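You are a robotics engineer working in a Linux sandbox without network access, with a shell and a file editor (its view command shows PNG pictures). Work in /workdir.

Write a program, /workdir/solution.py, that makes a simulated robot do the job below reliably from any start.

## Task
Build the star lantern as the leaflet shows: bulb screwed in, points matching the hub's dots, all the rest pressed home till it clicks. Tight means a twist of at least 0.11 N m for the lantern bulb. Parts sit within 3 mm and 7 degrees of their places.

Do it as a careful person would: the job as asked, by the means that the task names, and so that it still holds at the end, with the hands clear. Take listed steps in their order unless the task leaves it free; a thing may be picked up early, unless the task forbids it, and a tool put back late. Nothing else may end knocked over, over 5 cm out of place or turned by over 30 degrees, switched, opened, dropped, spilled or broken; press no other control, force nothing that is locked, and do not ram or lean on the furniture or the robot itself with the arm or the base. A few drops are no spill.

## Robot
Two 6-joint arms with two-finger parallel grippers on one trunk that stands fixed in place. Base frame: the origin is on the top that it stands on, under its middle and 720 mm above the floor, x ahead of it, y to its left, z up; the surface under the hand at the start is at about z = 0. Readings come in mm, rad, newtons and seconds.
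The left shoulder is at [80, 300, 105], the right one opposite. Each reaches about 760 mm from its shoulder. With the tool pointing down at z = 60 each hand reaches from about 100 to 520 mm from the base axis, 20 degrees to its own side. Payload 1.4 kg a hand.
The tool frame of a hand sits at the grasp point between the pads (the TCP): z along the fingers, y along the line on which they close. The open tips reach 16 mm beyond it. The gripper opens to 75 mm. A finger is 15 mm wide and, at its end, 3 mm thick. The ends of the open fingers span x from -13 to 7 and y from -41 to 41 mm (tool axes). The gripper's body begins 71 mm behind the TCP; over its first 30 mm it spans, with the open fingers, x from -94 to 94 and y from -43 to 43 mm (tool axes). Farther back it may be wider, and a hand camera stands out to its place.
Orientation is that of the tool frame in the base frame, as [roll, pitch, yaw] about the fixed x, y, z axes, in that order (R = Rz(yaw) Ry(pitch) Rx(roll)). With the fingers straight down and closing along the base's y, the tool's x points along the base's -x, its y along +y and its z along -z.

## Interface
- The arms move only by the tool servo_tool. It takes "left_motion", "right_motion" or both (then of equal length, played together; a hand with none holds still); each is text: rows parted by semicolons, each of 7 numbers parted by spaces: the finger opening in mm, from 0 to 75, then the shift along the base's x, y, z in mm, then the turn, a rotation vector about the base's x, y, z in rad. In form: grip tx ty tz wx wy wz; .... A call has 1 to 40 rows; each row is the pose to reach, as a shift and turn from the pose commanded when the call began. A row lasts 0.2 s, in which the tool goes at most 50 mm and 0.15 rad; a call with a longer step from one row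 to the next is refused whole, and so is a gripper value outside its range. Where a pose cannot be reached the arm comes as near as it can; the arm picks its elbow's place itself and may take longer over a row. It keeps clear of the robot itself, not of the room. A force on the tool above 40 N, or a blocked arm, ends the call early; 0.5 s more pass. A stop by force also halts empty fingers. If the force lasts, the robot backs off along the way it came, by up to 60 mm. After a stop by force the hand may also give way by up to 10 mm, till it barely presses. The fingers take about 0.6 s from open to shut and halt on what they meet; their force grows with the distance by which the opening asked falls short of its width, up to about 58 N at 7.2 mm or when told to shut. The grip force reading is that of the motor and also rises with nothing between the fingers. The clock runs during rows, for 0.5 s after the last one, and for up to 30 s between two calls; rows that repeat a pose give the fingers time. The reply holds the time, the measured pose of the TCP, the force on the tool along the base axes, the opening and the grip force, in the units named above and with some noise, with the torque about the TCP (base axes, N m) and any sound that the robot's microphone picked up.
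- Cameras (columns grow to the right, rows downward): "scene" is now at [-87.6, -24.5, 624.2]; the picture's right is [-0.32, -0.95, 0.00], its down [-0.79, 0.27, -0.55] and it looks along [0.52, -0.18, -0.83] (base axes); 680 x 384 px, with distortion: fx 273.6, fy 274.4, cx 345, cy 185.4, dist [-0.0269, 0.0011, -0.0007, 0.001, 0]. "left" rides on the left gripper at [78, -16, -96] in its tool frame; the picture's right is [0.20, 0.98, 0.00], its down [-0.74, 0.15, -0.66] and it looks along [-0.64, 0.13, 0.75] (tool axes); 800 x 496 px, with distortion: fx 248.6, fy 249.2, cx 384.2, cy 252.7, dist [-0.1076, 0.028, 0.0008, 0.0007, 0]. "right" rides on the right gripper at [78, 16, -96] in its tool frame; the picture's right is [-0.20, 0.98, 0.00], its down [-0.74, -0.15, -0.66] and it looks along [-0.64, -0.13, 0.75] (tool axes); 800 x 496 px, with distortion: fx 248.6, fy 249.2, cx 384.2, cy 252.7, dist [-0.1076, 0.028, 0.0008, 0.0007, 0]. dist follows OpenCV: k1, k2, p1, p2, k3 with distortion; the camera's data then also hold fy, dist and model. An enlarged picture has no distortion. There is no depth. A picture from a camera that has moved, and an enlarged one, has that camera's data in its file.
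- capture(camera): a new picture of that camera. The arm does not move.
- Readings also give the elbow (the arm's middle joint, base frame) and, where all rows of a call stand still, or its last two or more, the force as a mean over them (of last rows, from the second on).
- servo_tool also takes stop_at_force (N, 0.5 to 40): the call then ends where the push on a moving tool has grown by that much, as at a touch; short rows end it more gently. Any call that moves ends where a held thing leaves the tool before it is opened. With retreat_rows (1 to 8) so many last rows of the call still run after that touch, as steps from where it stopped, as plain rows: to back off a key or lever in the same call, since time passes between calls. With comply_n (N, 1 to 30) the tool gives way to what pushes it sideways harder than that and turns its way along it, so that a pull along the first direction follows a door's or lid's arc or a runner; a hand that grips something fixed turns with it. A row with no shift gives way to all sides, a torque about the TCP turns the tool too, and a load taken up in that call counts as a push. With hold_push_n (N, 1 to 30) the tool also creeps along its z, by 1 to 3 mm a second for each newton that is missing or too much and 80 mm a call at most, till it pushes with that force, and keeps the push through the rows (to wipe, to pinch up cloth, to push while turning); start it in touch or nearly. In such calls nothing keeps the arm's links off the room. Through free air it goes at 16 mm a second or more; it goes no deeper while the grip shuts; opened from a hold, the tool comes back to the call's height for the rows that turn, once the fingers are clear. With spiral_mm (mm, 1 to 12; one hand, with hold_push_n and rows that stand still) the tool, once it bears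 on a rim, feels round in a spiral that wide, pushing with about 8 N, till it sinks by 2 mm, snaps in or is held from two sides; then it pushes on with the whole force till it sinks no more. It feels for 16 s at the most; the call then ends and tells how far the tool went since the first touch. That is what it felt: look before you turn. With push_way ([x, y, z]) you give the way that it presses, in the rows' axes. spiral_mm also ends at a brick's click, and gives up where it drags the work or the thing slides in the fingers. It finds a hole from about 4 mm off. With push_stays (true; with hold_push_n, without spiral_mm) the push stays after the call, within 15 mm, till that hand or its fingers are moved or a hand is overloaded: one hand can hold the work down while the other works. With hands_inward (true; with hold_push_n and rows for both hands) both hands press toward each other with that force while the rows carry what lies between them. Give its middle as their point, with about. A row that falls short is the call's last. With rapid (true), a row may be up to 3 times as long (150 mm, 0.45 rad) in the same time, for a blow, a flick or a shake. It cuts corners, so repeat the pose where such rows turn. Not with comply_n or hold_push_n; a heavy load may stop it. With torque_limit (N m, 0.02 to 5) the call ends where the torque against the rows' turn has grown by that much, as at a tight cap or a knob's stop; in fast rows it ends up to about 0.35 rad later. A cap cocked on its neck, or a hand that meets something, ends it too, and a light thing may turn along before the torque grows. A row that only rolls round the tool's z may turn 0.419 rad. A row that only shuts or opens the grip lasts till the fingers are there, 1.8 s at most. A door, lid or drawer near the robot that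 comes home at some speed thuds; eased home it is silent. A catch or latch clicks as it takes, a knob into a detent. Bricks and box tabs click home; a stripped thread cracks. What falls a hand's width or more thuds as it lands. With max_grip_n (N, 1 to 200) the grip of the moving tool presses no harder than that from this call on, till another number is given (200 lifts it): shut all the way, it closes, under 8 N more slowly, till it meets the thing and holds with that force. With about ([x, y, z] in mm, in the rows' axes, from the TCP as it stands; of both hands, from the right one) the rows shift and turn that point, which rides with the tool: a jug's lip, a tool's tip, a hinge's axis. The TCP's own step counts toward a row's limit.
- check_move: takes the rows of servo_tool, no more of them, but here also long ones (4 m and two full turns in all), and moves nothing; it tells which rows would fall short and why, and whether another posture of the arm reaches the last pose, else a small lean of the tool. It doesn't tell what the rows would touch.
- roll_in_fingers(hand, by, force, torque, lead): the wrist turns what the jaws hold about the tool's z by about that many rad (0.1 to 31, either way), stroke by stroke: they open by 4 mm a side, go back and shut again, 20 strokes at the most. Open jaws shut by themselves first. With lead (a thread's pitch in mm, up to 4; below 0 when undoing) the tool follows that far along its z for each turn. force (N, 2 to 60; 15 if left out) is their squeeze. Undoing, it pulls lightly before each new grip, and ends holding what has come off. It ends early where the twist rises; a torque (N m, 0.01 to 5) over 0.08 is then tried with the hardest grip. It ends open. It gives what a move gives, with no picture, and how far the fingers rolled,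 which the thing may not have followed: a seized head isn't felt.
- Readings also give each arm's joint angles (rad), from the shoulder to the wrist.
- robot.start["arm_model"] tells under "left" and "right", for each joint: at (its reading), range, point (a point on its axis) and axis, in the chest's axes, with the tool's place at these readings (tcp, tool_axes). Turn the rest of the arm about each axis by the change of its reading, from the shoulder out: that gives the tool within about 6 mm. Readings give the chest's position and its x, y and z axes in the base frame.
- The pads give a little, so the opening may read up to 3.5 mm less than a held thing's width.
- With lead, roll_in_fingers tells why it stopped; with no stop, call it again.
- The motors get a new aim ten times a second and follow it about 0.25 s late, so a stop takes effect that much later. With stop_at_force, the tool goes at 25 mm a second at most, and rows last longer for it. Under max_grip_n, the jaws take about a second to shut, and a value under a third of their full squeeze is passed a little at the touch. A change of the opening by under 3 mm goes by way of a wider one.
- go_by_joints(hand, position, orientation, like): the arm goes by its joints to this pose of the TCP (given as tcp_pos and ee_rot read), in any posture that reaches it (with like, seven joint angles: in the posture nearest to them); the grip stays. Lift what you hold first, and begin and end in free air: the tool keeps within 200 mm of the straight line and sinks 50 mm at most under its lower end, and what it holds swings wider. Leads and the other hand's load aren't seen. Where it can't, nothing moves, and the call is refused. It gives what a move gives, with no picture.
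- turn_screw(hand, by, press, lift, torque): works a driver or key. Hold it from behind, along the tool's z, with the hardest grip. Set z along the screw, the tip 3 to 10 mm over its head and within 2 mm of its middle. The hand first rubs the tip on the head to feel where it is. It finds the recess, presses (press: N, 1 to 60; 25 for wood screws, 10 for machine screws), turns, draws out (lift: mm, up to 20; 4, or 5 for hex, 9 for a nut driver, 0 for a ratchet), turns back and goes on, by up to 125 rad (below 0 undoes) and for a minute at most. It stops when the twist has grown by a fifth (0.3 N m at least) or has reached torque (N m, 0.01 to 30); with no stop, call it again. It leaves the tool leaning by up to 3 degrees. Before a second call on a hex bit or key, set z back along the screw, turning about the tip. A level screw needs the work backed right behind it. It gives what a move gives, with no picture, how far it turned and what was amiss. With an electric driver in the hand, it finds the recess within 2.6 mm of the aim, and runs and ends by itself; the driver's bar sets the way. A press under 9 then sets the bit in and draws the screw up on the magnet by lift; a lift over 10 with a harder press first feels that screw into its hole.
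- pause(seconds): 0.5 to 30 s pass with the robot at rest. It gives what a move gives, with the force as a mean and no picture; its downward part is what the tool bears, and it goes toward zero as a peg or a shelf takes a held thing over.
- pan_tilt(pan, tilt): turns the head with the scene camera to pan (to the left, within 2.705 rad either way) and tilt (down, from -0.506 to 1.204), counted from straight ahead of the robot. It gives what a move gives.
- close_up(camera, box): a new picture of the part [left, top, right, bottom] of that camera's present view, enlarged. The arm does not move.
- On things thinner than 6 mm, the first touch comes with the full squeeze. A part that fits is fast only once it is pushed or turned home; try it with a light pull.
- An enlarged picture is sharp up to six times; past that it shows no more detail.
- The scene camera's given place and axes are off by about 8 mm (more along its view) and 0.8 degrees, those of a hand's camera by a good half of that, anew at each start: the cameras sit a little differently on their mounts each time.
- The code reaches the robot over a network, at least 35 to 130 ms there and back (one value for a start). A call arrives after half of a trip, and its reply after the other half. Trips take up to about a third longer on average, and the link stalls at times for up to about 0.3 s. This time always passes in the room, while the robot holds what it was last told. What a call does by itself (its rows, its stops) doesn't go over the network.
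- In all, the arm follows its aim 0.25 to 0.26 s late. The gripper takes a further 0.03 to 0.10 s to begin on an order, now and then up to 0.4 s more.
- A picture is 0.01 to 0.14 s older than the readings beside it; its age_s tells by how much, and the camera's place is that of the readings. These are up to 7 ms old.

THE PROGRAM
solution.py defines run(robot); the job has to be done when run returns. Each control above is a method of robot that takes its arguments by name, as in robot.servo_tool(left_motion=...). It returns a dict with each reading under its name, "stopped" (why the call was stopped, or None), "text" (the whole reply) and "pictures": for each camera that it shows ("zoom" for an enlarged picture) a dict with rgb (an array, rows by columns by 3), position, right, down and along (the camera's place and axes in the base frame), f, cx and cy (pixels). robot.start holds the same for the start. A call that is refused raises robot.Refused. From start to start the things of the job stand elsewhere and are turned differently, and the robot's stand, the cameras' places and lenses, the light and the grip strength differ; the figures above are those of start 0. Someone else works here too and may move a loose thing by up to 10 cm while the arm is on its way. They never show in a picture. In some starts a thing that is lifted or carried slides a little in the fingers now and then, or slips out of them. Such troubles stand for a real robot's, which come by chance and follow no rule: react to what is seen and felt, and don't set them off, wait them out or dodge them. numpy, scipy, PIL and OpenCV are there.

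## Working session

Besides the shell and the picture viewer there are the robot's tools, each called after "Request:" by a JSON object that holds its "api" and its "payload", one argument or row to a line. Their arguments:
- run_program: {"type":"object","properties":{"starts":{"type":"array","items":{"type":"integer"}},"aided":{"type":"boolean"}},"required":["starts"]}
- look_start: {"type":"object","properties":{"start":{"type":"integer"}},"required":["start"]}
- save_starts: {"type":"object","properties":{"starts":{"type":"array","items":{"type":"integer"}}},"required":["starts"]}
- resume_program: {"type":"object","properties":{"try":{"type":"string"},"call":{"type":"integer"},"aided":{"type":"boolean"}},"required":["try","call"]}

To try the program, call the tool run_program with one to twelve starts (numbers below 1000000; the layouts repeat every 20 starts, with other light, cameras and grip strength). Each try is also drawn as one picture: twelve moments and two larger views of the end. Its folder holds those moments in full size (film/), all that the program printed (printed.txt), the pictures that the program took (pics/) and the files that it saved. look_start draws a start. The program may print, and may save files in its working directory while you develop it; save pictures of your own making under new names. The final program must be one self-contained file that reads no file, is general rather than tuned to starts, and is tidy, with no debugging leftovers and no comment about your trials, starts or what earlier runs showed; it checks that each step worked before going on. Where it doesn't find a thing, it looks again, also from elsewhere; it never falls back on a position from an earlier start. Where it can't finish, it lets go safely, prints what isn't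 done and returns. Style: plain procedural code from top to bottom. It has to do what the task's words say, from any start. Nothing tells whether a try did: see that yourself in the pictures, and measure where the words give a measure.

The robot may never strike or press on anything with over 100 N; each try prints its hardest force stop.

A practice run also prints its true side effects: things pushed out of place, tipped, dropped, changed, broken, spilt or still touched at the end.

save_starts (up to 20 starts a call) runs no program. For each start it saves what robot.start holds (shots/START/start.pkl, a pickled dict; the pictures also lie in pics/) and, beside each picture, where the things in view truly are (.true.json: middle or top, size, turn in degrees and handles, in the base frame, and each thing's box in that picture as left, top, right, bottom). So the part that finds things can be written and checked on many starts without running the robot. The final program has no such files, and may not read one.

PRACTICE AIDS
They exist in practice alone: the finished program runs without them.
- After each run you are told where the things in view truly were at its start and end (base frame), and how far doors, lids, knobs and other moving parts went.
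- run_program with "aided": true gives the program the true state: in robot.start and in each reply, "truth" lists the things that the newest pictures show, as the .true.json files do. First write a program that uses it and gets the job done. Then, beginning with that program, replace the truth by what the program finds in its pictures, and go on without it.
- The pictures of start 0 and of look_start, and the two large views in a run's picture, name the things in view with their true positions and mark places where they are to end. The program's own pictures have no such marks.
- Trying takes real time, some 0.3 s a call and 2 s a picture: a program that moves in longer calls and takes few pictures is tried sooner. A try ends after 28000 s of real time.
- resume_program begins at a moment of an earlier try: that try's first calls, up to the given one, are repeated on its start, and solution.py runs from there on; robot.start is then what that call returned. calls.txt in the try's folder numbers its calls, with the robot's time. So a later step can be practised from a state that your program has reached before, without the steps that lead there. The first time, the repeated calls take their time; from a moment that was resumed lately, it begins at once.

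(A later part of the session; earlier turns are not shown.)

```bash
cd /workdir/dev; cat g2_mount.py
```

```text
from g_skills import *
# ---------------------------------------------------------------- mounting a part
# While a hand works at the star, job["star"] is the star's pose as that hand's camera last saw it.

# For each kind: how far above its seat it first meets the star, the radius of its joint (below 0 where the part has the
# hole), the tilt with which it is felt in, and the bearings along which it may slide.
ANY_WAY = (0, 135, 270, 45, 180, 315, 90, 225)
JOINT = {"bulb": (7.8, 5, 10, ANY_WAY), "battery": (9.7, 6, 12, ANY_WAY), "ring": (7.3, -32, 4, ANY_WAY),
         "dome": (17, -36, 4, ANY_WAY), "tassel": (5.5, -3.6, 12, (45, -45)), "loop": (5.5, -3.6, 12, (45, -135, -45, 135)),
         **{kind: (7.5, -3, 11, (0,)) for kind in ("red point", "yellow point", "green point")}}
CHARMS = ("tassel", "loop")


def joint_of(kind):
    """The point of a part that has to meet its seat."""
    return np.array([-9.4, 0, 5.3] if "point" in kind else [0, 0, 0], float)


def carrier(job, seat):
    """The point on whose tip a seat lies."""
    return min((part for part in job["parts"] if part["state"] == "mounted" and "point" in part["kind"]),
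               key=lambda part: norm(apply(part["seat"], [64, 0, 16]) - seat[:3, 3]))


def true_seat(job, part):
    """The part's seat in the base frame. Those on the points' tips move with the points' play."""
    star = shift(*part["felt"]) @ job["star"]
    if part["kind"] in CHARMS:
        point = carrier(job, part["seat"])
        return star @ point["pose"] @ inv(point["seat"]) @ part["seat"]
    return star @ part["seat"]


def off_seat(job, part):
    """How far a part is from its seat: the shift of its joint, and the turn in degrees."""
    kind, pose, base = part["kind"], pose_of(job, part), true_seat(job, part)
    turn = turn_between(base[:3, 2], pose[:3, 2]) if kind in ROUND else turn_of(pose @ inv(base))
    return apply(pose, joint_of(kind)) - apply(base, joint_of(kind)), np.degrees(turn)


def sight_star(job, view, about, covers):
    """Finds the star near where it was seen before, and tells whether it did."""
    mesh, star = star_mesh(job), job["star"]
    pose, quality, _ = refit(view, mesh, star, (3, 3, 2), 0.6, covers, (24, 12, 6, 4), about=about, prior=job["anchor"])
    for a in np.arange(6) * math.pi / 3 if quality < 0.4 else ():
        guess = shift(7 * math.cos(a), 7 * math.sin(a)) @ star
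        other, better, _ = refit(view, mesh, guess, (4, 4, 2), (0.6, 0.6, 2), covers, (24, 12, 6, 4), about=about, prior=job["anchor"])
        pose, quality = (other, better) if better > quality + 0.05 else (pose, quality)
    dbg_note("star", "%.2f" % quality, (apply(pose, about) - apply(job["anchor"], about)).round(1), np.degrees(turn_of(pose @ inv(job["anchor"]))).round(1))
    job["star"] = pose if quality > 0.25 else star
    return quality > 0.25


def sight_seat(job, part, span=28):
    """Sees the held part and the star in one picture, and tells whether both are there."""
    if not still_held(job, part):
        return False
    kind, hand = part["kind"], part["hand"]
    about = apply(part["seat"], joint_of(kind))
    shown = [apply(pose_of(job, part), MESH[kind]["points"]), apply(job["star"], about) + [[x, y, 0] for x in (-span, span) for y in (-span, span)]]
    if kind in CHARMS:
        point = carrier(job, part["seat"])
        shown.append(apply(job["star"] @ point["pose"], MESH[point["kind"]]["points"]))
    view = look(job, hand, np.vstack(shown), 5)
    sight_held(job, view, part, [(star_mesh(job), job["star"])])
    covers = robot_cover(job, view) + [(MESH[kind], pose_of(job, part))]
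    if not sight_star(job, view, about, covers):
        return False
    if kind in CHARMS:
        pose, quality, _ = refit(view, MESH[point["kind"]], job["star"] @ point["pose"], (0.4, 0.4, 0.2), (0.2, 0.2, 2), covers,
                                 (24, 12, 6, 4), about=joint_of(point["kind"]), prior=job["star"] @ point["seat"])
        dbg_note("carrier", "%.2f" % quality, np.degrees(turn_of(inv(point["seat"]) @ inv(job["star"]) @ pose)).round(1))
        point["pose"] = inv(job["star"]) @ pose if quality > 0.3 else point["pose"]
    return True


def tilted(part, base, way, along, height, tilt):
    """The part's pose over its entry, shifted along a way and tilted about the edge that is to catch."""
    entry, radius = JOINT[part["kind"]][:2]
    pivot = apply(base, joint_of(part["kind"])) + radius * way
    turn = np.cross(UP, way) * math.radians(tilt) * np.sign(radius)
    return shift(*(way * along + UP * (entry + height))) @ turned(base, turn, pivot)


def ways_in(job, part, planned):
    """The ways along which the part can be felt in, each with its tilt; the best first. Where it has swung in the
    fingers, so that the tool is turned from its planned pose, only the full tilt will do."""
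    hand, kind, base = part["hand"], part["kind"], true_seat(job, part)
    _, radius, full, bearings = JOINT[kind]
    home = base @ inv(part["pose"])
    if joint_room(true_joints(hand, home, job["cal"])) < 0.012:
        return []
    heights = height_map(job, hand)
    points = gripper_points(hand, round(part["width"]), round(part["width"]), 1)
    if radius > 0:
        points = np.vstack([points, apply(part["pose"], MESH[kind]["points"][MESH[kind]["points"][:, 2] > 15] * [1.3, 1.3, 1])])
    for share in (1,) if "point" in kind and norm(turn_of(home @ inv(planned))) > 0.2 else (1, 0.6, 0.3, 0):
        ways = []
        for bearing in bearings:
            way = (base @ spin("z", bearing))[:3, 0]
            poses = [tilted(part, base, way, 0, height, share * full) @ inv(part["pose"]) for height in (-2, 9)]
            room = min(joint_room(true_joints(hand, T, job["cal"])) for T in poses)
            if room > 0.03 and (share == 0 or clearance(heights, apply(hub_pose(job["cal"]) @ inv(job["star"]) @ poses[0], points)) > 0):
                ways.append((room < 0.15, way, share * full))
        if ways:
            return [(way, tilt) for _, way, tilt in sorted(ways, key=lambda way: way[0])]
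    return []


def work_at(job, part, steps):
    """Takes the held part through steps of its own pose, the force on its joint and the rows for it. Then looks."""
    bear_on(job, part["hand"], [(pose @ inv(part["pose"]), force, rows) for pose, force, rows in steps],
            apply(part["pose"], joint_of(part["kind"])))
    return sight_seat(job, part)


def is_clear(job, part):
    """Whether the held part is plainly above or beside its seat."""
    off, _ = off_seat(job, part)
    return off[2] > JOINT[part["kind"]][0] + 10 or norm(off[:2]) > 12


def feel_in(job, part, way, tilt, aside):
    """Lowers the tilted part beside its entry, slides it along till the edges meet, rights it and lets it sink. A point
    slides up to the hub's wall and is swept along it. aside shifts all this across the way."""
    kind, hand = part["kind"], part["hand"]
    radius = JOINT[kind][1]
    dip = abs(radius) * math.sin(math.radians(tilt))
    start = 3.0 if "point" in kind else -1.8 if abs(radius) < 5 else -2.5
    across = np.cross(UP, way)

    def pose(along, height, share=1.0, side=0.0):
        return shift(*across * (aside + side)) @ tilted(part, true_seat(job, part), way, along, height, share * tilt)

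    if not move_to(job, hand, pose(start, 9) @ inv(part["pose"]), tries=0) or not sight_seat(job, part):
        return False
    move_to(job, hand, pose(start, 3) @ inv(part["pose"]), tolerance=1.0, mm=5.0)
    if not work_at(job, part, [(pose(start, -dip - 1), -0.5 * UP, 3), (pose(start, -dip - 1.5), -UP, 2)]):
        return False
    dbg_state_of(job, part, "touch", way, tilt)
    if is_clear(job, part):
        return False
    if "point" in kind:
        steps = [(pose(-2, -1), -1.5 * way - 0.5 * UP, 6)]
        steps += [(pose(-1, -2.5, 1, 2 * s), s * across - 0.6 * way - 1.2 * UP, 4) for s in (0.7, -0.9, 1.2, -1.0, 0.3)]
        return work_at(job, part, steps + [(pose(0, -3, 0.5), -1.5 * UP, 3), (pose(0, -4, 0), -2 * UP, 3), (pose(0, -5, 0), -2 * UP, 2)])
    return work_at(job, part, [(pose(0, -2 * dip - 0.5), 1.5 * way - UP, 6), (pose(0, -2 * dip - 0.5, 0.5), 1.5 * way - UP, 4),
                               (pose(0, -3, 0), way - UP, 4), (pose(0, -4, 0), -2 * UP, 4)])


def wiggle(job, part):
    """Rubs the part round and round on its entry, so that one that has only just caught goes in."""
    base = true_seat(job, part)
    sides = [np.array([math.cos(a), math.sin(a), 0]) * min(1.0, 0.5 + a / 12) for a in np.arange(16) * math.pi / 4]
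    low = JOINT[part["kind"]][0] - 4
    return work_at(job, part, [(shift(*side + low * UP) @ base, 1.4 * side - 2 * UP, 1) for side in sides] +
                   [(shift(z=low) @ base, -2.5 * UP, 3)])


def learn_depth(job, part):
    """Corrects the seat along the line of sight, where the camera is least sure, by the height at which the part rests
    on its entry."""
    off, _ = off_seat(job, part)
    height = off[2] - JOINT[part["kind"]][0]
    ray = unit(apply(pose_of(job, part), joint_of(part["kind"])) - camera_now(job, part["hand"])["pose"][:3, 3])
    if norm(off[:2]) < 4.5 and 1.5 < height < 5 and ray[2] < -0.4:
        part["felt"] = np.clip(part["felt"] + ray * height / ray[2], -5, 5)
        dbg_note("FELT", part["felt"].round(1))


def has_sunk(job, part):
    off, _ = off_seat(job, part)
    return off[2] < JOINT[part["kind"]][0] - 2.5 and norm(off[:2]) < 3.5


def stays_put(job, part):
    """Whether the part is over its seat and stays there when it is pushed to either side."""
    pose, places = pose_of(job, part), []
    if norm(off_seat(job, part)[0][:2]) > 4.5:
        return False
    for side in (1, -1):
        push = side * unit(tool(job, part["hand"])[:3, 1] * [1, 1, 0])
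        if not work_at(job, part, [(shift(*3 * push) @ pose, 1.5 * push - 0.8 * UP, 4)]):
            return False
        places.append(off_seat(job, part)[0][:2])
    dbg_note("socket", places[0].round(1), places[1].round(1))
    return norm(places[0] - places[1]) < 2 and norm(places[0] + places[1]) < 9 and work_at(job, part, [(pose, -UP, 3)])


def press(job, part, forces, clicks):
    """Presses the part down, harder and harder, till it clicks."""
    T, point = true_seat(job, part) @ inv(part["pose"]), apply(part["pose"], joint_of(part["kind"]))
    for force in forces:
        if job["clicks"] == clicks and norm(off_seat(job, part)[0][:2]) < 4.5:
            bear_on(job, part["hand"], [(T, -force * UP, 3), (T, -force * UP, 1)], point)
            dbg_state_of(job, part, "press %d clicks %d" % (force, job["clicks"] - clicks))
    if job["clicks"] > clicks:
        bear_on(job, part["hand"], [(T, -5 * UP, 3)], point)
    return job["clicks"] > clicks


def fingertips(part):
    """How high on a held part the fingers end."""
    return apply(inv(part["pose"]), [[-5, 0, 16], [7, 0, 16]])[:, 2].min()


def grip_higher(job, part, squeeze=SQUEEZE):
    """Shifts the fingers up on a part that stands on its seat, so that their tips don't bear on what is under it."""
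    hand = part["hand"]
    relax(job, hand)
    pose = pose_of(job, part)
    height = np.clip(5.5 - fingertips(part), 1.5, 4) if part["kind"] in CHARMS else 2.5
    set_grip(job, hand, part["width"] + 5)
    move_to(job, hand, shift(z=height) @ tool(job, hand), tolerance=1.0, mm=5.0)
    set_grip(job, hand, 0, max_grip_n=squeeze)
    part["pose"] = inv(tool(job, hand)) @ pose
    dbg_note("higher", round(height, 1), gap(job, hand))
    return still_held(job, part)


def press_home(job, part, clicks):
    if "point" in part["kind"]:
        press(job, part, (4,), clicks)
        return True
    if part["kind"] in CHARMS:
        return press(job, part, (3, 8), clicks) or (grip_higher(job, part) and press(job, part, (4, 9, 15), clicks))
    return press(job, part, (3, 7, 12, 17), clicks)


def comes_off(job, part):
    """Lifts the held part bit by bit, and tells whether the star stays behind. If it doesn't, it is put down again."""
    hand, star = part["hand"], job["star"]
    about = apply(part["seat"], joint_of(part["kind"]))
    relax(job, hand)
    before = pose_of(job, part)
    for _ in range(5):
        rise(job, hand, 6)
        lift = (pose_of(job, part) - before)[:3, 3]
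        view = look(job, hand, apply(star, about), 55)
        covers = robot_cover(job, view) + [(MESH[part["kind"]], pose_of(job, part))]
        fits = [refit(view, star_mesh(job), shift(*lift * share) @ star, 3, (tilt, tilt, 1), covers, (24, 12, 6, 4), about=about)
                for share, tilt in ((0, 0.6), (0.5, 4), (1, 4))]
        pose, quality, _ = max(fits, key=lambda fit: fit[1] + 0.03 * (fit is fits[0]))
        follows = (apply(pose, about) - apply(star, about))[2]
        dbg_note("LIFT", lift.round(1), [round(fit[1], 2) for fit in fits], (apply(pose, about) - apply(star, about)).round(1))
        if quality < 0.22 or follows > 3.5:
            bear_on(job, hand, [(before @ inv(part["pose"]), -UP, 6)], UP)
            wiggle(job, part)
            return False
        if lift[2] - max(0.0, follows) > 4:
            break
    return True


def press_jammed(job, part, clicks):
    """Presses home a part that sticks in its seat, with a new and harder grip."""
    if part["kind"] == "bulb" or "point" in part["kind"]:
        return True
    return any(grip_higher(job, part, 50) and check_hold(job, part, first=True) and sight_seat(job, part) and
               press(job, part, (5, 10, 17, 26), clicks) for _ in range(2) if held_part(job, part["hand"]))


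def sits_right(job, hand, part):
    """Looks at a part that has been let go on its seat."""
    kind, base = part["kind"], true_seat(job, part)
    view = look(job, hand, apply(base, MIDDLE[kind]), RADIUS[kind] + 35)
    covers = robot_cover(job, view) if view else []
    if not view or not sight_star(job, view, apply(part["seat"], joint_of(kind)), covers + [(MESH[kind], base)]):
        return False
    base = true_seat(job, part)
    fits = [refit(view, EDGES[kind], guess, (1.5, 1.5, 1.5), 3, covers + [(star_mesh(job), job["star"])], (20, 10, 5), about=joint_of(kind))
            for guess in (base, shift(z=JOINT[kind][0]) @ base)]
    part["pose"], quality, _ = max(fits, key=lambda fit: fit[1])
    off, turn = off_seat(job, part)
    dbg_note("RESULT", kind, "%.2f %.2f" % (fits[0][1], fits[1][1]), off.round(1), turn.round(1))
    return quality > 0.25 and norm(off) < 4 and norm(turn) < 5


def bulb_grip(job, yaw, height=41.0):
    return job["star"] @ shift(z=height) @ spin("z", yaw) @ DOWN @ shift(-1)


def bulb_yaws(job, hand):
    """The yaws at which a hand can grip the bulb in its socket."""
    x, y, _ = job["star"][:3, 3] - shoulder(hand)
    yaws = math.degrees(math.atan2(y, x)) - yaw_of(job["star"]) + np.arange(-95, 96, 5)
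    return [yaw for yaw in yaws if joint_room(true_joints(hand, bulb_grip(job, yaw), job["cal"])) > 0.08]


def screw_in(job):
    """Turns the bulb, which stands in its socket, clockwise stroke by stroke, bearing down so that the hub stays between
    its pins. The strokes' grip is so light that it slips once the bulb is home; then a firm grip tightens it till the
    twist is 0.3 N m above that of a free stroke."""
    def yaw_now():
        return np.mean(yaws) + wrap(yaw_of(inv(job["star"]) @ tool(job, hand) @ inv(DOWN)) - np.mean(yaws))

    def twist():
        return job["reading"][hand + "_moment"][2]

    job["star"] = job["anchor"] = hub_pose(job["cal"])
    hand = max(HANDS, key=lambda arm: len(bulb_yaws(job, arm)) - norm(job["star"][:3, 3] - shoulder(arm)) / 100)
    yaws = bulb_yaws(job, hand)
    if len(yaws) < 8 or not call_on(job, hand):
        return False
    if not travel(job, hand, true_joints(hand, raised(job, hand, bulb_grip(job, yaws[-1]), 40), job["cal"]), 34):
        return False
    view = look(job, hand, job["star"][:3, 3], 70)
    sight_star(job, view, np.zeros(3), robot_cover(job, view))
    turned_by, twists, tight = 0.0, [0.13], False
    while turned_by < 1900 and move_to(job, hand, bulb_grip(job, yaws[-1])):
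        low = (inv(job["star"]) @ tool(job, hand))[2, 3] - 5.5
        if turned_by > 1050 or twists[-1] > min(twists) + 0.08:
            set_grip(job, hand, 0, max_grip_n=200)
            for k, yaw in enumerate(yaw_now() - 2.5 * np.arange(1, 19)):
                bear_on(job, hand, [(bulb_grip(job, yaw, low), -0.5 * UP, 2), (bulb_grip(job, yaw, low), -0.5 * UP, 1)], UP)
                tight = twist() > min(twists) + 0.3
                dbg_note("twist", tight, round(yaws[-1] - yaw_now(), 1), job["reading"][hand + "_moment"], tbulb())
                if tight or k > 5 and twist() < min(twists) + 0.06:
                    break
            relax(job, hand)
            if tight:
                break
            set_grip(job, hand, 26)
        set_grip(job, hand, 0, max_grip_n=12)
        if abs(gap(job, hand) - 17.5) > 2.5:
            break
        first = yaw_now()
        stroke = np.linspace(first, yaws[0], 1 + math.ceil((first - yaws[0]) / 6.2))[1:]
        bear_on(job, hand, [(bulb_grip(job, yaw, low), -0.5 * UP, 1) for yaw in stroke], UP)
        turned_by += max(30.0, first - yaw_now())
        twists.append(float(np.clip(twist(), 0.05, 0.3)))
        dbg_note("turned", round(turned_by), gap(job, hand), job["reading"][hand + "_moment"], tbulb())
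        relax(job, hand)
        set_grip(job, hand, 34)
        glide(job, hand, [true_joints(hand, bulb_grip(job, yaw), job["cal"]) for yaw in yaws if yaw > yaw_now()] or [joints(job, hand)])
    set_grip(job, hand, 34)
    rise(job, hand, 45)
    return tight


def mount(job, part, put, seat):
    """Brings the held part to its seat and makes it fast there. If that fails it may still be in the hand."""
    hand, kind, clicks = part["hand"], part["kind"], job["clicks"]
    part.update(seat=seat, felt=np.zeros(3))
    job["star"] = job["anchor"] = hub_pose(job["cal"])
    ready = carry(job, part, job["star"] @ seat @ inv(part["pose"]), JOINT[kind][0] + 30) and sight_seat(job, part, 60)
    job["anchor"] = job["star"]
    dbg_checkpoint(job, "hover " + kind)
    lowest = fingertips(part) - 3.5
    for attempt in range(7 if ready else 0):
        ways = ways_in(job, part, put["goal"])
        if not ways:
            break
        way, tilt = ways[attempt % len(ways)]
        seen = feel_in(job, part, way, tilt, ((0, 0, 1.5, -1.5, 0, 3, -3) if len(ways) < 3 else (0, 0, 0, 0, 2, -2, 0))[attempt])
        dbg_state_of(job, part, "felt in")
        if seen and job["clicks"] == clicks and not has_sunk(job, part) and norm(off_seat(job, part)[0][:2]) < 4:
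            seen = wiggle(job, part)
            dbg_state_of(job, part, "wiggled")
        if seen and job["clicks"] == clicks:
            learn_depth(job, part)
        if kind == "bulb":
            done = seen and stays_put(job, part)
        else:
            done = (job["clicks"] > clicks or seen and (has_sunk(job, part) or stays_put(job, part))) and press_home(job, part, clicks)
        stuck = held_part(job, hand) and not done and not is_clear(job, part) and not comes_off(job, part)
        done = done or stuck and press_jammed(job, part, clicks)
        if not held_part(job, hand):
            break
        if done or stuck:
            let_go(job, part, put["opening"])
            seated = sits_right(job, hand, part) or done and "point" not in kind
            part["state"] = "jammed" if stuck and not seated and "point" not in kind else "loose"
            return seated
        rise(job, hand, 3 + 30 * (attempt % 2))
        if not seen or fingertips(part) < lowest or attempt % 2 and not check_hold(job, part, first=True):
            break
    job["failures"].append((hand, put["goal"]))
    rise(job, hand, 30)
    return False
```

```bash
cd /workdir/dev; cat d_arm.py; sed -n 528,540p ../runs/034_start324/calls.txt | cut -c1-400; grep -n "heard" ../runs/034_start324/log.txt | cut -c1-200
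```

```text
from b_kit import *
from c_vis import *
# ---------------------------------------------------------------- the arms

HANDS = ("left", "right")
MIRROR = {"left": -1, "right": 1}
LOWEST = np.array([-2.0, -1.0, 0.55, -1.535, 0.3, -2.059])
HIGHEST = np.array([2.0, 2.059, 3.0, 1.535, 2.84, 2.059])
UPPER_ARM, FOREARM, WRIST_LINK, ELBOW_BEND = 264.0, 252.24, 74.1, 0.2402
WRIST_TO_TOOL = np.array([44.0, 0.0, 166.2])
STIFFNESS = np.array([80.0, 80.0, 80.0, 10.0, 10.0, 10.0])
FRICTION_LAG = np.array([4.0, 13.0, 8.0, 8.0, 7.5, 5.0]) * 1e-3
DOWN = np.diag([-1.0, 1.0, -1.0, 1.0])


def shoulder(hand):
    return np.array([60.0, -300.0 * MIRROR[hand], 105.1])


def tool_at(hand, q):
    pitch = q[1] + q[2] + q[3]
    bends = np.array([q[1], q[1] + q[2] - ELBOW_BEND, pitch])
    links = np.array([UPPER_ARM, FOREARM, WRIST_LINK])
    q = np.degrees(q)
    return (shift(*shoulder(hand)) @ spin("z", q[0]) @ shift(20 + links @ np.sin(bends), 0, links @ np.cos(bends)) @
            spin("y", math.degrees(pitch)) @ spin("x", MIRROR[hand] * (q[4] - 90)) @ spin("z", MIRROR[hand] * q[5]) @
            shift(*WRIST_TO_TOOL))


def joints_for(hand, T):
    """The joint angles that put the tool at T (one pose or many); not numbers beyond the arm's length."""
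    x, y, z = (T[..., :3, 3] - T[..., :3, :3] @ WRIST_TO_TOOL - shoulder(hand)).T
    swing = np.arctan2(y, x)
    aside = np.cos(swing) * T[..., 1, :3].T - np.sin(swing) * T[..., 0, :3].T
    pitch = np.arctan2(np.cos(swing) * T[..., 0, 2] + np.sin(swing) * T[..., 1, 2], T[..., 2, 2]) % (2 * np.pi)
    out, up = np.hypot(x, y) - 20 - WRIST_LINK * np.sin(pitch), z - WRIST_LINK * np.cos(pitch)
    cosine = (out * out + up * up - UPPER_ARM ** 2 - FOREARM ** 2) / (2 * UPPER_ARM * FOREARM)
    elbow = np.arccos(np.where(np.abs(cosine) <= 1, cosine, np.nan))
    lift = np.arctan2(out, up) - np.arctan2(FOREARM * np.sin(elbow), UPPER_ARM + FOREARM * np.cos(elbow))
    return np.array([swing, lift, elbow + ELBOW_BEND, pitch - lift - elbow - ELBOW_BEND,
                     np.pi / 2 - MIRROR[hand] * np.arcsin(np.clip(aside[2], -1, 1)), MIRROR[hand] * np.arctan2(aside[0], aside[1])]).T


def joint_room(q):
    """How far the nearest joint is from its limit; below 0 where the arm can't get there."""
    return np.fmax(np.minimum(q - LOWEST, HIGHEST - q).min(-1), -1.0)


def jacobian(hand, q, point):
    """How a point that rides with the tool (tool's frame) shifts, and the tool turns, per rad of each joint."""
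    T = tool_at(hand, q)
    columns = []
    for step in np.eye(6) * 1e-5:
        U = tool_at(hand, q + step)
        W = U[:3, :3] @ T[:3, :3].T
        columns.append(np.r_[apply(U, point) - apply(T, point), W[2, 1], W[0, 2], W[1, 0]] / 1e-5)
    return np.array(columns).T


# ---------------------------------------------------------------- calibration
# One vector holds what differs from the readings: for each arm its joints' offsets, their sag under weight and its
# camera's seat; the scene camera's seat; and the hub's x, y and yaw. Every sight of the hub refines it.

OFFSET = {"left": slice(0, 6), "right": slice(16, 22)}
SAG = {"left": slice(6, 10), "right": slice(22, 26)}
SEAT = {"left": slice(10, 16), "right": slice(26, 32), "scene": slice(32, 38)}
HUB_PLACE = slice(38, 41)


def first_doubts():
    arm = np.r_[np.radians([1.5, 2, 2, 3, 3, 3]), np.radians([1, 1, 1.5, 1.5]), 5, 5, 6, np.radians([0.5] * 3)]
    return np.diag(np.r_[arm, arm, 6, 6, 10, np.radians([0.7] * 3), 30, 30, 0.1] ** 2)


def joint_errors(hand, q, cal):
    _, lift, elbow, wrist, side, _ = q.T
    forearm, pitch = np.sin(lift + elbow - ELBOW_BEND), np.sin(lift + elbow + wrist)
    levers = np.array([np.sin(lift) + 0.7 * forearm + 0.3 * pitch, forearm + 0.4 * pitch, pitch, -np.cos(side)]).T
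    return cal[OFFSET[hand]] + (cal[SAG[hand]] * levers) @ np.eye(6)[1:5]


def true_tool(hand, q, cal):
    return tool_at(hand, q + joint_errors(hand, q, cal))


def true_joints(hand, T, cal):
    """The readings at which the tool truly is at T."""
    q = joints_for(hand, T)
    return q - joint_errors(hand, q - cal[OFFSET[hand]], cal)


def hub_pose(cal):
    x, y, yaw = cal[HUB_PLACE]
    return shift(x, y, BOARD_TOP) @ spin("z", math.degrees(yaw))


def camera_pose(view, cal):
    seat = frame(cal[SEAT[view["camera"]]][:3], cal[SEAT[view["camera"]]][3:])
    if view["camera"] == "scene":
        return view["given"] @ seat
    return true_tool(view["camera"], view["joints"], cal) @ view["mount"] @ seat


def learn(job, view, expected, seen, known, play):
    """Refines the calibration by a pose that was seen in a view. expected gives that pose for a calibration, known is
    the picture's information, and play tells whether the joints' backlash lies in between."""
    def miss(cal):
        off = inv(seen) @ expected(cal)
        return np.r_[off[:3, 3], turn_of(off)]

    cal = job["cal"]
    for _ in range(2):
        here = miss(cal)
        J = np.array([(miss(cal + step) - here) / 1e-5 for step in np.eye(len(cal)) * 1e-5]).T
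        noise = np.linalg.inv(known + spread(50, 30)) + np.linalg.inv(spread(0.3, 0.1))
        if play:
            noise += J[:, OFFSET[view["camera"]]] @ J[:, OFFSET[view["camera"]]].T * 0.003 ** 2
        gain = job["doubts"] @ J.T @ np.linalg.inv(J @ job["doubts"] @ J.T + noise)
        cal = job["cal"] - gain @ (here + J @ (job["cal"] - cal))
    job["cal"], job["doubts"] = cal, job["doubts"] - gain @ J @ job["doubts"]
    view["pose"] = camera_pose(view, cal)


def learn_from_hub(job, view, seen, known):
    learn(job, view, lambda cal: inv(camera_pose(view, cal)) @ hub_pose(cal), seen, known, view["camera"] != "scene")


# ---------------------------------------------------------------- moving

def read_pose(reading, hand):
    T = shift(*reading[hand + "_tcp_pos"])
    T[:3, :3] = Rotation.from_euler("xyz", reading[hand + "_ee_rot"]).as_matrix()
    return T


def joints(job, hand):
    return joints_for(hand, read_pose(job["reading"], hand))


def tool(job, hand):
    return true_tool(hand, joints(job, hand), job["cal"])


def gap(job, hand):
    return job["reading"][hand + "_finger_gap"]


def listen(job, reply):
    job["clicks"] += any(line.startswith("heard") and ("snap" in line or "click" in line) for line in reply["text"].splitlines())
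    dbg_reading(job, reply)
    return reply


def take_reading(job, reading):
    job["reading"] = listen(job, reading)
    return reading


def play_rows(job, hand, aims, grip=None, **options):
    """Commands a row of joint aims, and tells whether it ran to its end. The commanded pose is kept as its lead over
    the readings."""
    arm = job[hand]
    grips = np.broadcast_to(np.clip(arm["grip"] if grip is None else grip, 0, 75), len(aims))
    before = joints(job, hand)
    origin = tool_at(hand, before + arm["lead"])
    rows = []
    for aim, opening in zip(aims, grips):
        T = tool_at(hand, aim)
        rows.append(" ".join("%.4f" % v for v in (opening, *(T[:3, 3] - origin[:3, 3]), *turn_of(T @ inv(origin)))))
    try:
        reading = take_reading(job, job["robot"].servo_tool(**{hand + "_motion": ";".join(rows)}, **options))
    except job["robot"].Refused:
        dbg_note("REFUSED", rows)
        return False
    whole = not reading["stopped"] and "out of reach" not in reading["text"]
    arm["grip"] = float(grips[-1])
    arm["lead"] = aims[-1] - joints(job, hand) if whole else np.zeros(6)
    return whole


def play_path(job, hand, aims, grip=None):
    """Commands any number of joint aims, in calls that turn the tool by less than half a turn."""
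    poses = [tool_at(hand, q) for q in aims]
    turn = sum(norm(turn_of(b @ inv(a))) for a, b in zip(poses, poses[1:]))
    pieces = np.array_split(aims, math.ceil(len(aims) / (40 if turn < 2.7 else 20)))
    return all(play_rows(job, hand, piece, grip) for piece in pieces)


def glide(job, hand, path, grip=None, mm=45.0, rad=0.13, ease=True):
    """Moves through free air along a path of joint angles, each joint led by what its friction holds it back. If
    something else holds the arm back, it stops leaning on that and gives False."""
    arm = job[hand]
    start = joints(job, hand)
    fine = np.vstack([np.linspace(a, b, 2 + int(np.abs(b - a).max() / 0.02))[1:] for a, b in zip([start, *path], path)])
    leads, lead, last = [], np.clip(arm["lead"], -1.3 * FRICTION_LAG, 1.3 * FRICTION_LAG), start
    for q in fine:
        lead = np.where(np.abs(q - last) > 2e-4 + 0.04 * np.abs(q - last).max(), np.sign(q - last) * FRICTION_LAG, lead)
        leads.append(lead)
        last = q
    aims = np.vstack([start + arm["lead"], fine + leads])
    poses = np.array([tool_at(hand, q) for q in aims])
    turns = np.arccos(np.clip((np.einsum("ijk,ijk->i", poses[1:, :3, :3], poses[:-1, :3, :3]) - 1) / 2, -1, 1))
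    paces = [np.linalg.norm(np.diff(poses[:, :3, 3], axis=0), axis=1) / mm, turns / rad, np.abs(np.diff(aims, axis=0)).max(1) / 0.16]
    clock = np.r_[0, np.cumsum(np.max(paces, 0) + 1e-9)]
    ticks = np.linspace(0, clock[-1], 1 + math.ceil(clock[-1]))[1:]
    if ease and clock[-1] > 0.5:
        ticks = np.r_[ticks[:-1], clock[-1] - 0.25 * ticks[0], clock[-1]]
    if not play_path(job, hand, np.array([np.interp(ticks, clock, aims[:, j]) for j in range(6)]).T, grip):
        return False
    held_back = norm(turn_of(poses[-1] @ inv(read_pose(job["reading"], hand)))) > 0.09
    if held_back:
        dbg_note("HELD BACK", (joints(job, hand) - aims[-1]).round(3), aims[-1].round(2))
        play_path(job, hand, np.linspace(aims[-1], joints(job, hand), 4)[1:])
    went = joints(job, hand) - start
    trust = np.where(np.abs(went) > 0.06, 0.6, 0.2 * (np.abs(went) > 0.003))
    arm["lead"] = np.clip(arm["lead"] + trust * (leads[-1] - arm["lead"]), -2.5 * FRICTION_LAG, 2.5 * FRICTION_LAG)
    return not held_back


def line_to(job, hand, T):
    """Joint angles along the straight way from the tool's true pose to T; None if the arm can't follow it."""
    now = tool(job, hand)
    way, turn = T[:3, 3] - now[:3, 3], turn_of(T @ inv(now))
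    path = [true_joints(hand, shift(*way * k) @ turned(now, turn * k, now[:3, 3]), job["cal"])
            for k in np.linspace(0, 1, 2 + int(norm(way) / 15 + norm(turn) / 0.1))[1:]]
    return path if min(map(joint_room, path)) > min(0.01, joint_room(joints(job, hand)) - 0.01) else None


def bear_on(job, hand, steps, point):
    """Moves in touch with the work. Each step gives the tool's pose, the force that a point of it (tool's frame) is to
    put on the work, and the rows that it takes. The soft joints are led by the torque of that force."""
    aims, last = [joints(job, hand) + job[hand]["lead"]], joints(job, hand)
    lag = np.clip(job[hand]["lead"], -FRICTION_LAG, FRICTION_LAG)
    for T, force, rows in steps:
        q = true_joints(hand, T, job["cal"])
        if joint_room(q) < 0.005:
            return False
        lag = np.where(np.abs(q - last) > 0.001, np.sign(q - last) * FRICTION_LAG, lag)
        aim = q + lag + jacobian(hand, q, point)[:3].T @ force / 1000 / STIFFNESS
        step = inv(tool_at(hand, aims[-1])) @ tool_at(hand, aim)
        aims += list(np.linspace(aims[-1], aim, 1 + max(rows, math.ceil(norm(step[:3, 3]) / 35), math.ceil(norm(turn_of(step)) / 0.125)))[1:])
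        last = q
    return play_path(job, hand, np.array(aims[1:]))


def set_grip(job, hand, opening, **options):
    return any(play_rows(job, hand, [joints(job, hand) + job[hand]["lead"]], opening, **options) for _ in range(3))


# ---------------------------------------------------------------- looking

def given_pose(picture):
    pose = np.eye(4)
    pose[:3] = np.c_[picture["right"], picture["down"], picture["along"], picture["position"]]
    return frame(pose[:3, 3], turn_of(pose))


def camera_now(job, camera):
    """A view without a picture: where the camera is at present."""
    view = dict(camera=camera, given=job["scene_pose"])
    if camera != "scene":
        view.update(joints=joints(job, camera), mount=job[camera]["mount"])
    view["pose"] = camera_pose(view, job["cal"])
    return view


def enlarge(job, camera, low, high):
    """A view of this box of the camera's picture, at most six times enlarged; taken again if the arm was still swaying."""
    size = np.array(job["robot"].start["pictures"][camera]["rgb"].shape[1::-1])
    low, high = np.maximum(low, 0), np.minimum(high, size)
    if (high - low < 8).any():
        return None
    half = np.maximum(high - low, size / 6) / 2
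    middle = np.clip((low + high) / 2, half, size - half)
    box = [int(v) for v in (*np.ceil(middle - half), *np.floor(middle + half))]
    for _ in range(4):
        picture = listen(job, job["robot"].close_up(camera=camera, box=box))["pictures"]["zoom"]
        if camera == "scene":
            job["scene_pose"] = given_pose(picture)
        if camera == "scene" or math.dist(picture["position"], (read_pose(job["reading"], camera) @ job[camera]["mount"])[:3, 3]) < 2.2:
            break
        dbg_skip(picture)
        take_reading(job, job["robot"].pause(seconds=0.8))
    view = dict(camera_now(job, camera), **make_view(picture, job["gains"][camera]))
    dbg_view(job, view, picture)
    return view


def look(job, camera, points, margin):
    """An enlarged view that holds the points (base frame) with a margin in mm; None if they are out of sight."""
    lens = job["robot"].start["pictures"][camera]
    local = apply(inv(camera_now(job, camera)["pose"]), np.reshape(points, (-1, 3)))
    local = local[local[:, 2] > 15]
    if not len(local):
        return None
    flat = local[:, :2] / local[:, 2:]
    flat = np.vstack([flat + s * margin / local[:, 2:] for s in (-1, 1)])
    r2 = np.minimum((flat ** 2).sum(1, keepdims=True), 3)
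    place = flat * (1 + lens["dist"][0] * r2 + lens["dist"][1] * r2 ** 2) * lens["f"] + [lens["cx"], lens["cy"]]
    return enlarge(job, camera, place.min(0), place.max(0))


def scene_view(job, place, width):
    """Turns the head to a place and takes a view that is about so many mm wide there."""
    lens = job["robot"].start["pictures"]["scene"]
    x, y, z = sight = np.asarray(place, float) - [lens["position"][0], 0, lens["position"][2]]
    take_reading(job, job["robot"].pan_tilt(pan=math.atan2(y, x), tilt=min(1.2, math.atan2(-z, math.hypot(x, y)))))
    half = np.array([0.5, 0.283]) * lens["f"] * width / norm(sight)
    return enlarge(job, "scene", [lens["cx"], lens["cy"]] - half, [lens["cx"], lens["cy"]] + half)
528 724.7 s servo_tool
529 726.3 s servo_tool
530 726.4 s close_up
531 730.8 s servo_tool
532 730.8 s close_up
533 732.4 s servo_tool
534 733.6 s servo_tool
535 734.8 s servo_tool
536 736.1 s servo_tool
537 737.5 s servo_tool
538 737.6 s close_up
539 741.2 s servo_tool
540 741.3 s close_up
154:[175 252s p60] TEXT None heard: snap [0.7, 1.2, 0.1] [0.0, 0.0, 10.3]
185:[205 284s p69] TEXT None heard: snap [0.0, 0.6, 0.1] [-3.3, -2.4, 8.1]
412:[449 593s p146] TEXT None heard: snap [0.5, 0.7, 0.9] [2.7, 3.1, 4.2]
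444:[477 630s p156] TEXT None heard: snap [1.0, 1.4, 1.3] [2.8, 3.0, 3.3]
489:[507 693s p166] TEXT None heard: snap [-1.0, 0.2, -1.2] [2.4, 3.9, 3.1]
526:[533 731s p175] TEXT None heard: snap [0.4, -0.8, -0.3] [-3.3, 0.2, 3.7]
528:[535 734s p175] TEXT None heard: pop [0.7, -0.8, -0.3] [0.8, -0.3, 1.2]
578:[583 786s p191] TEXT None heard: snap [0.7, 0.1, 0.9] [-7.6, -4.8, 1.5]
```

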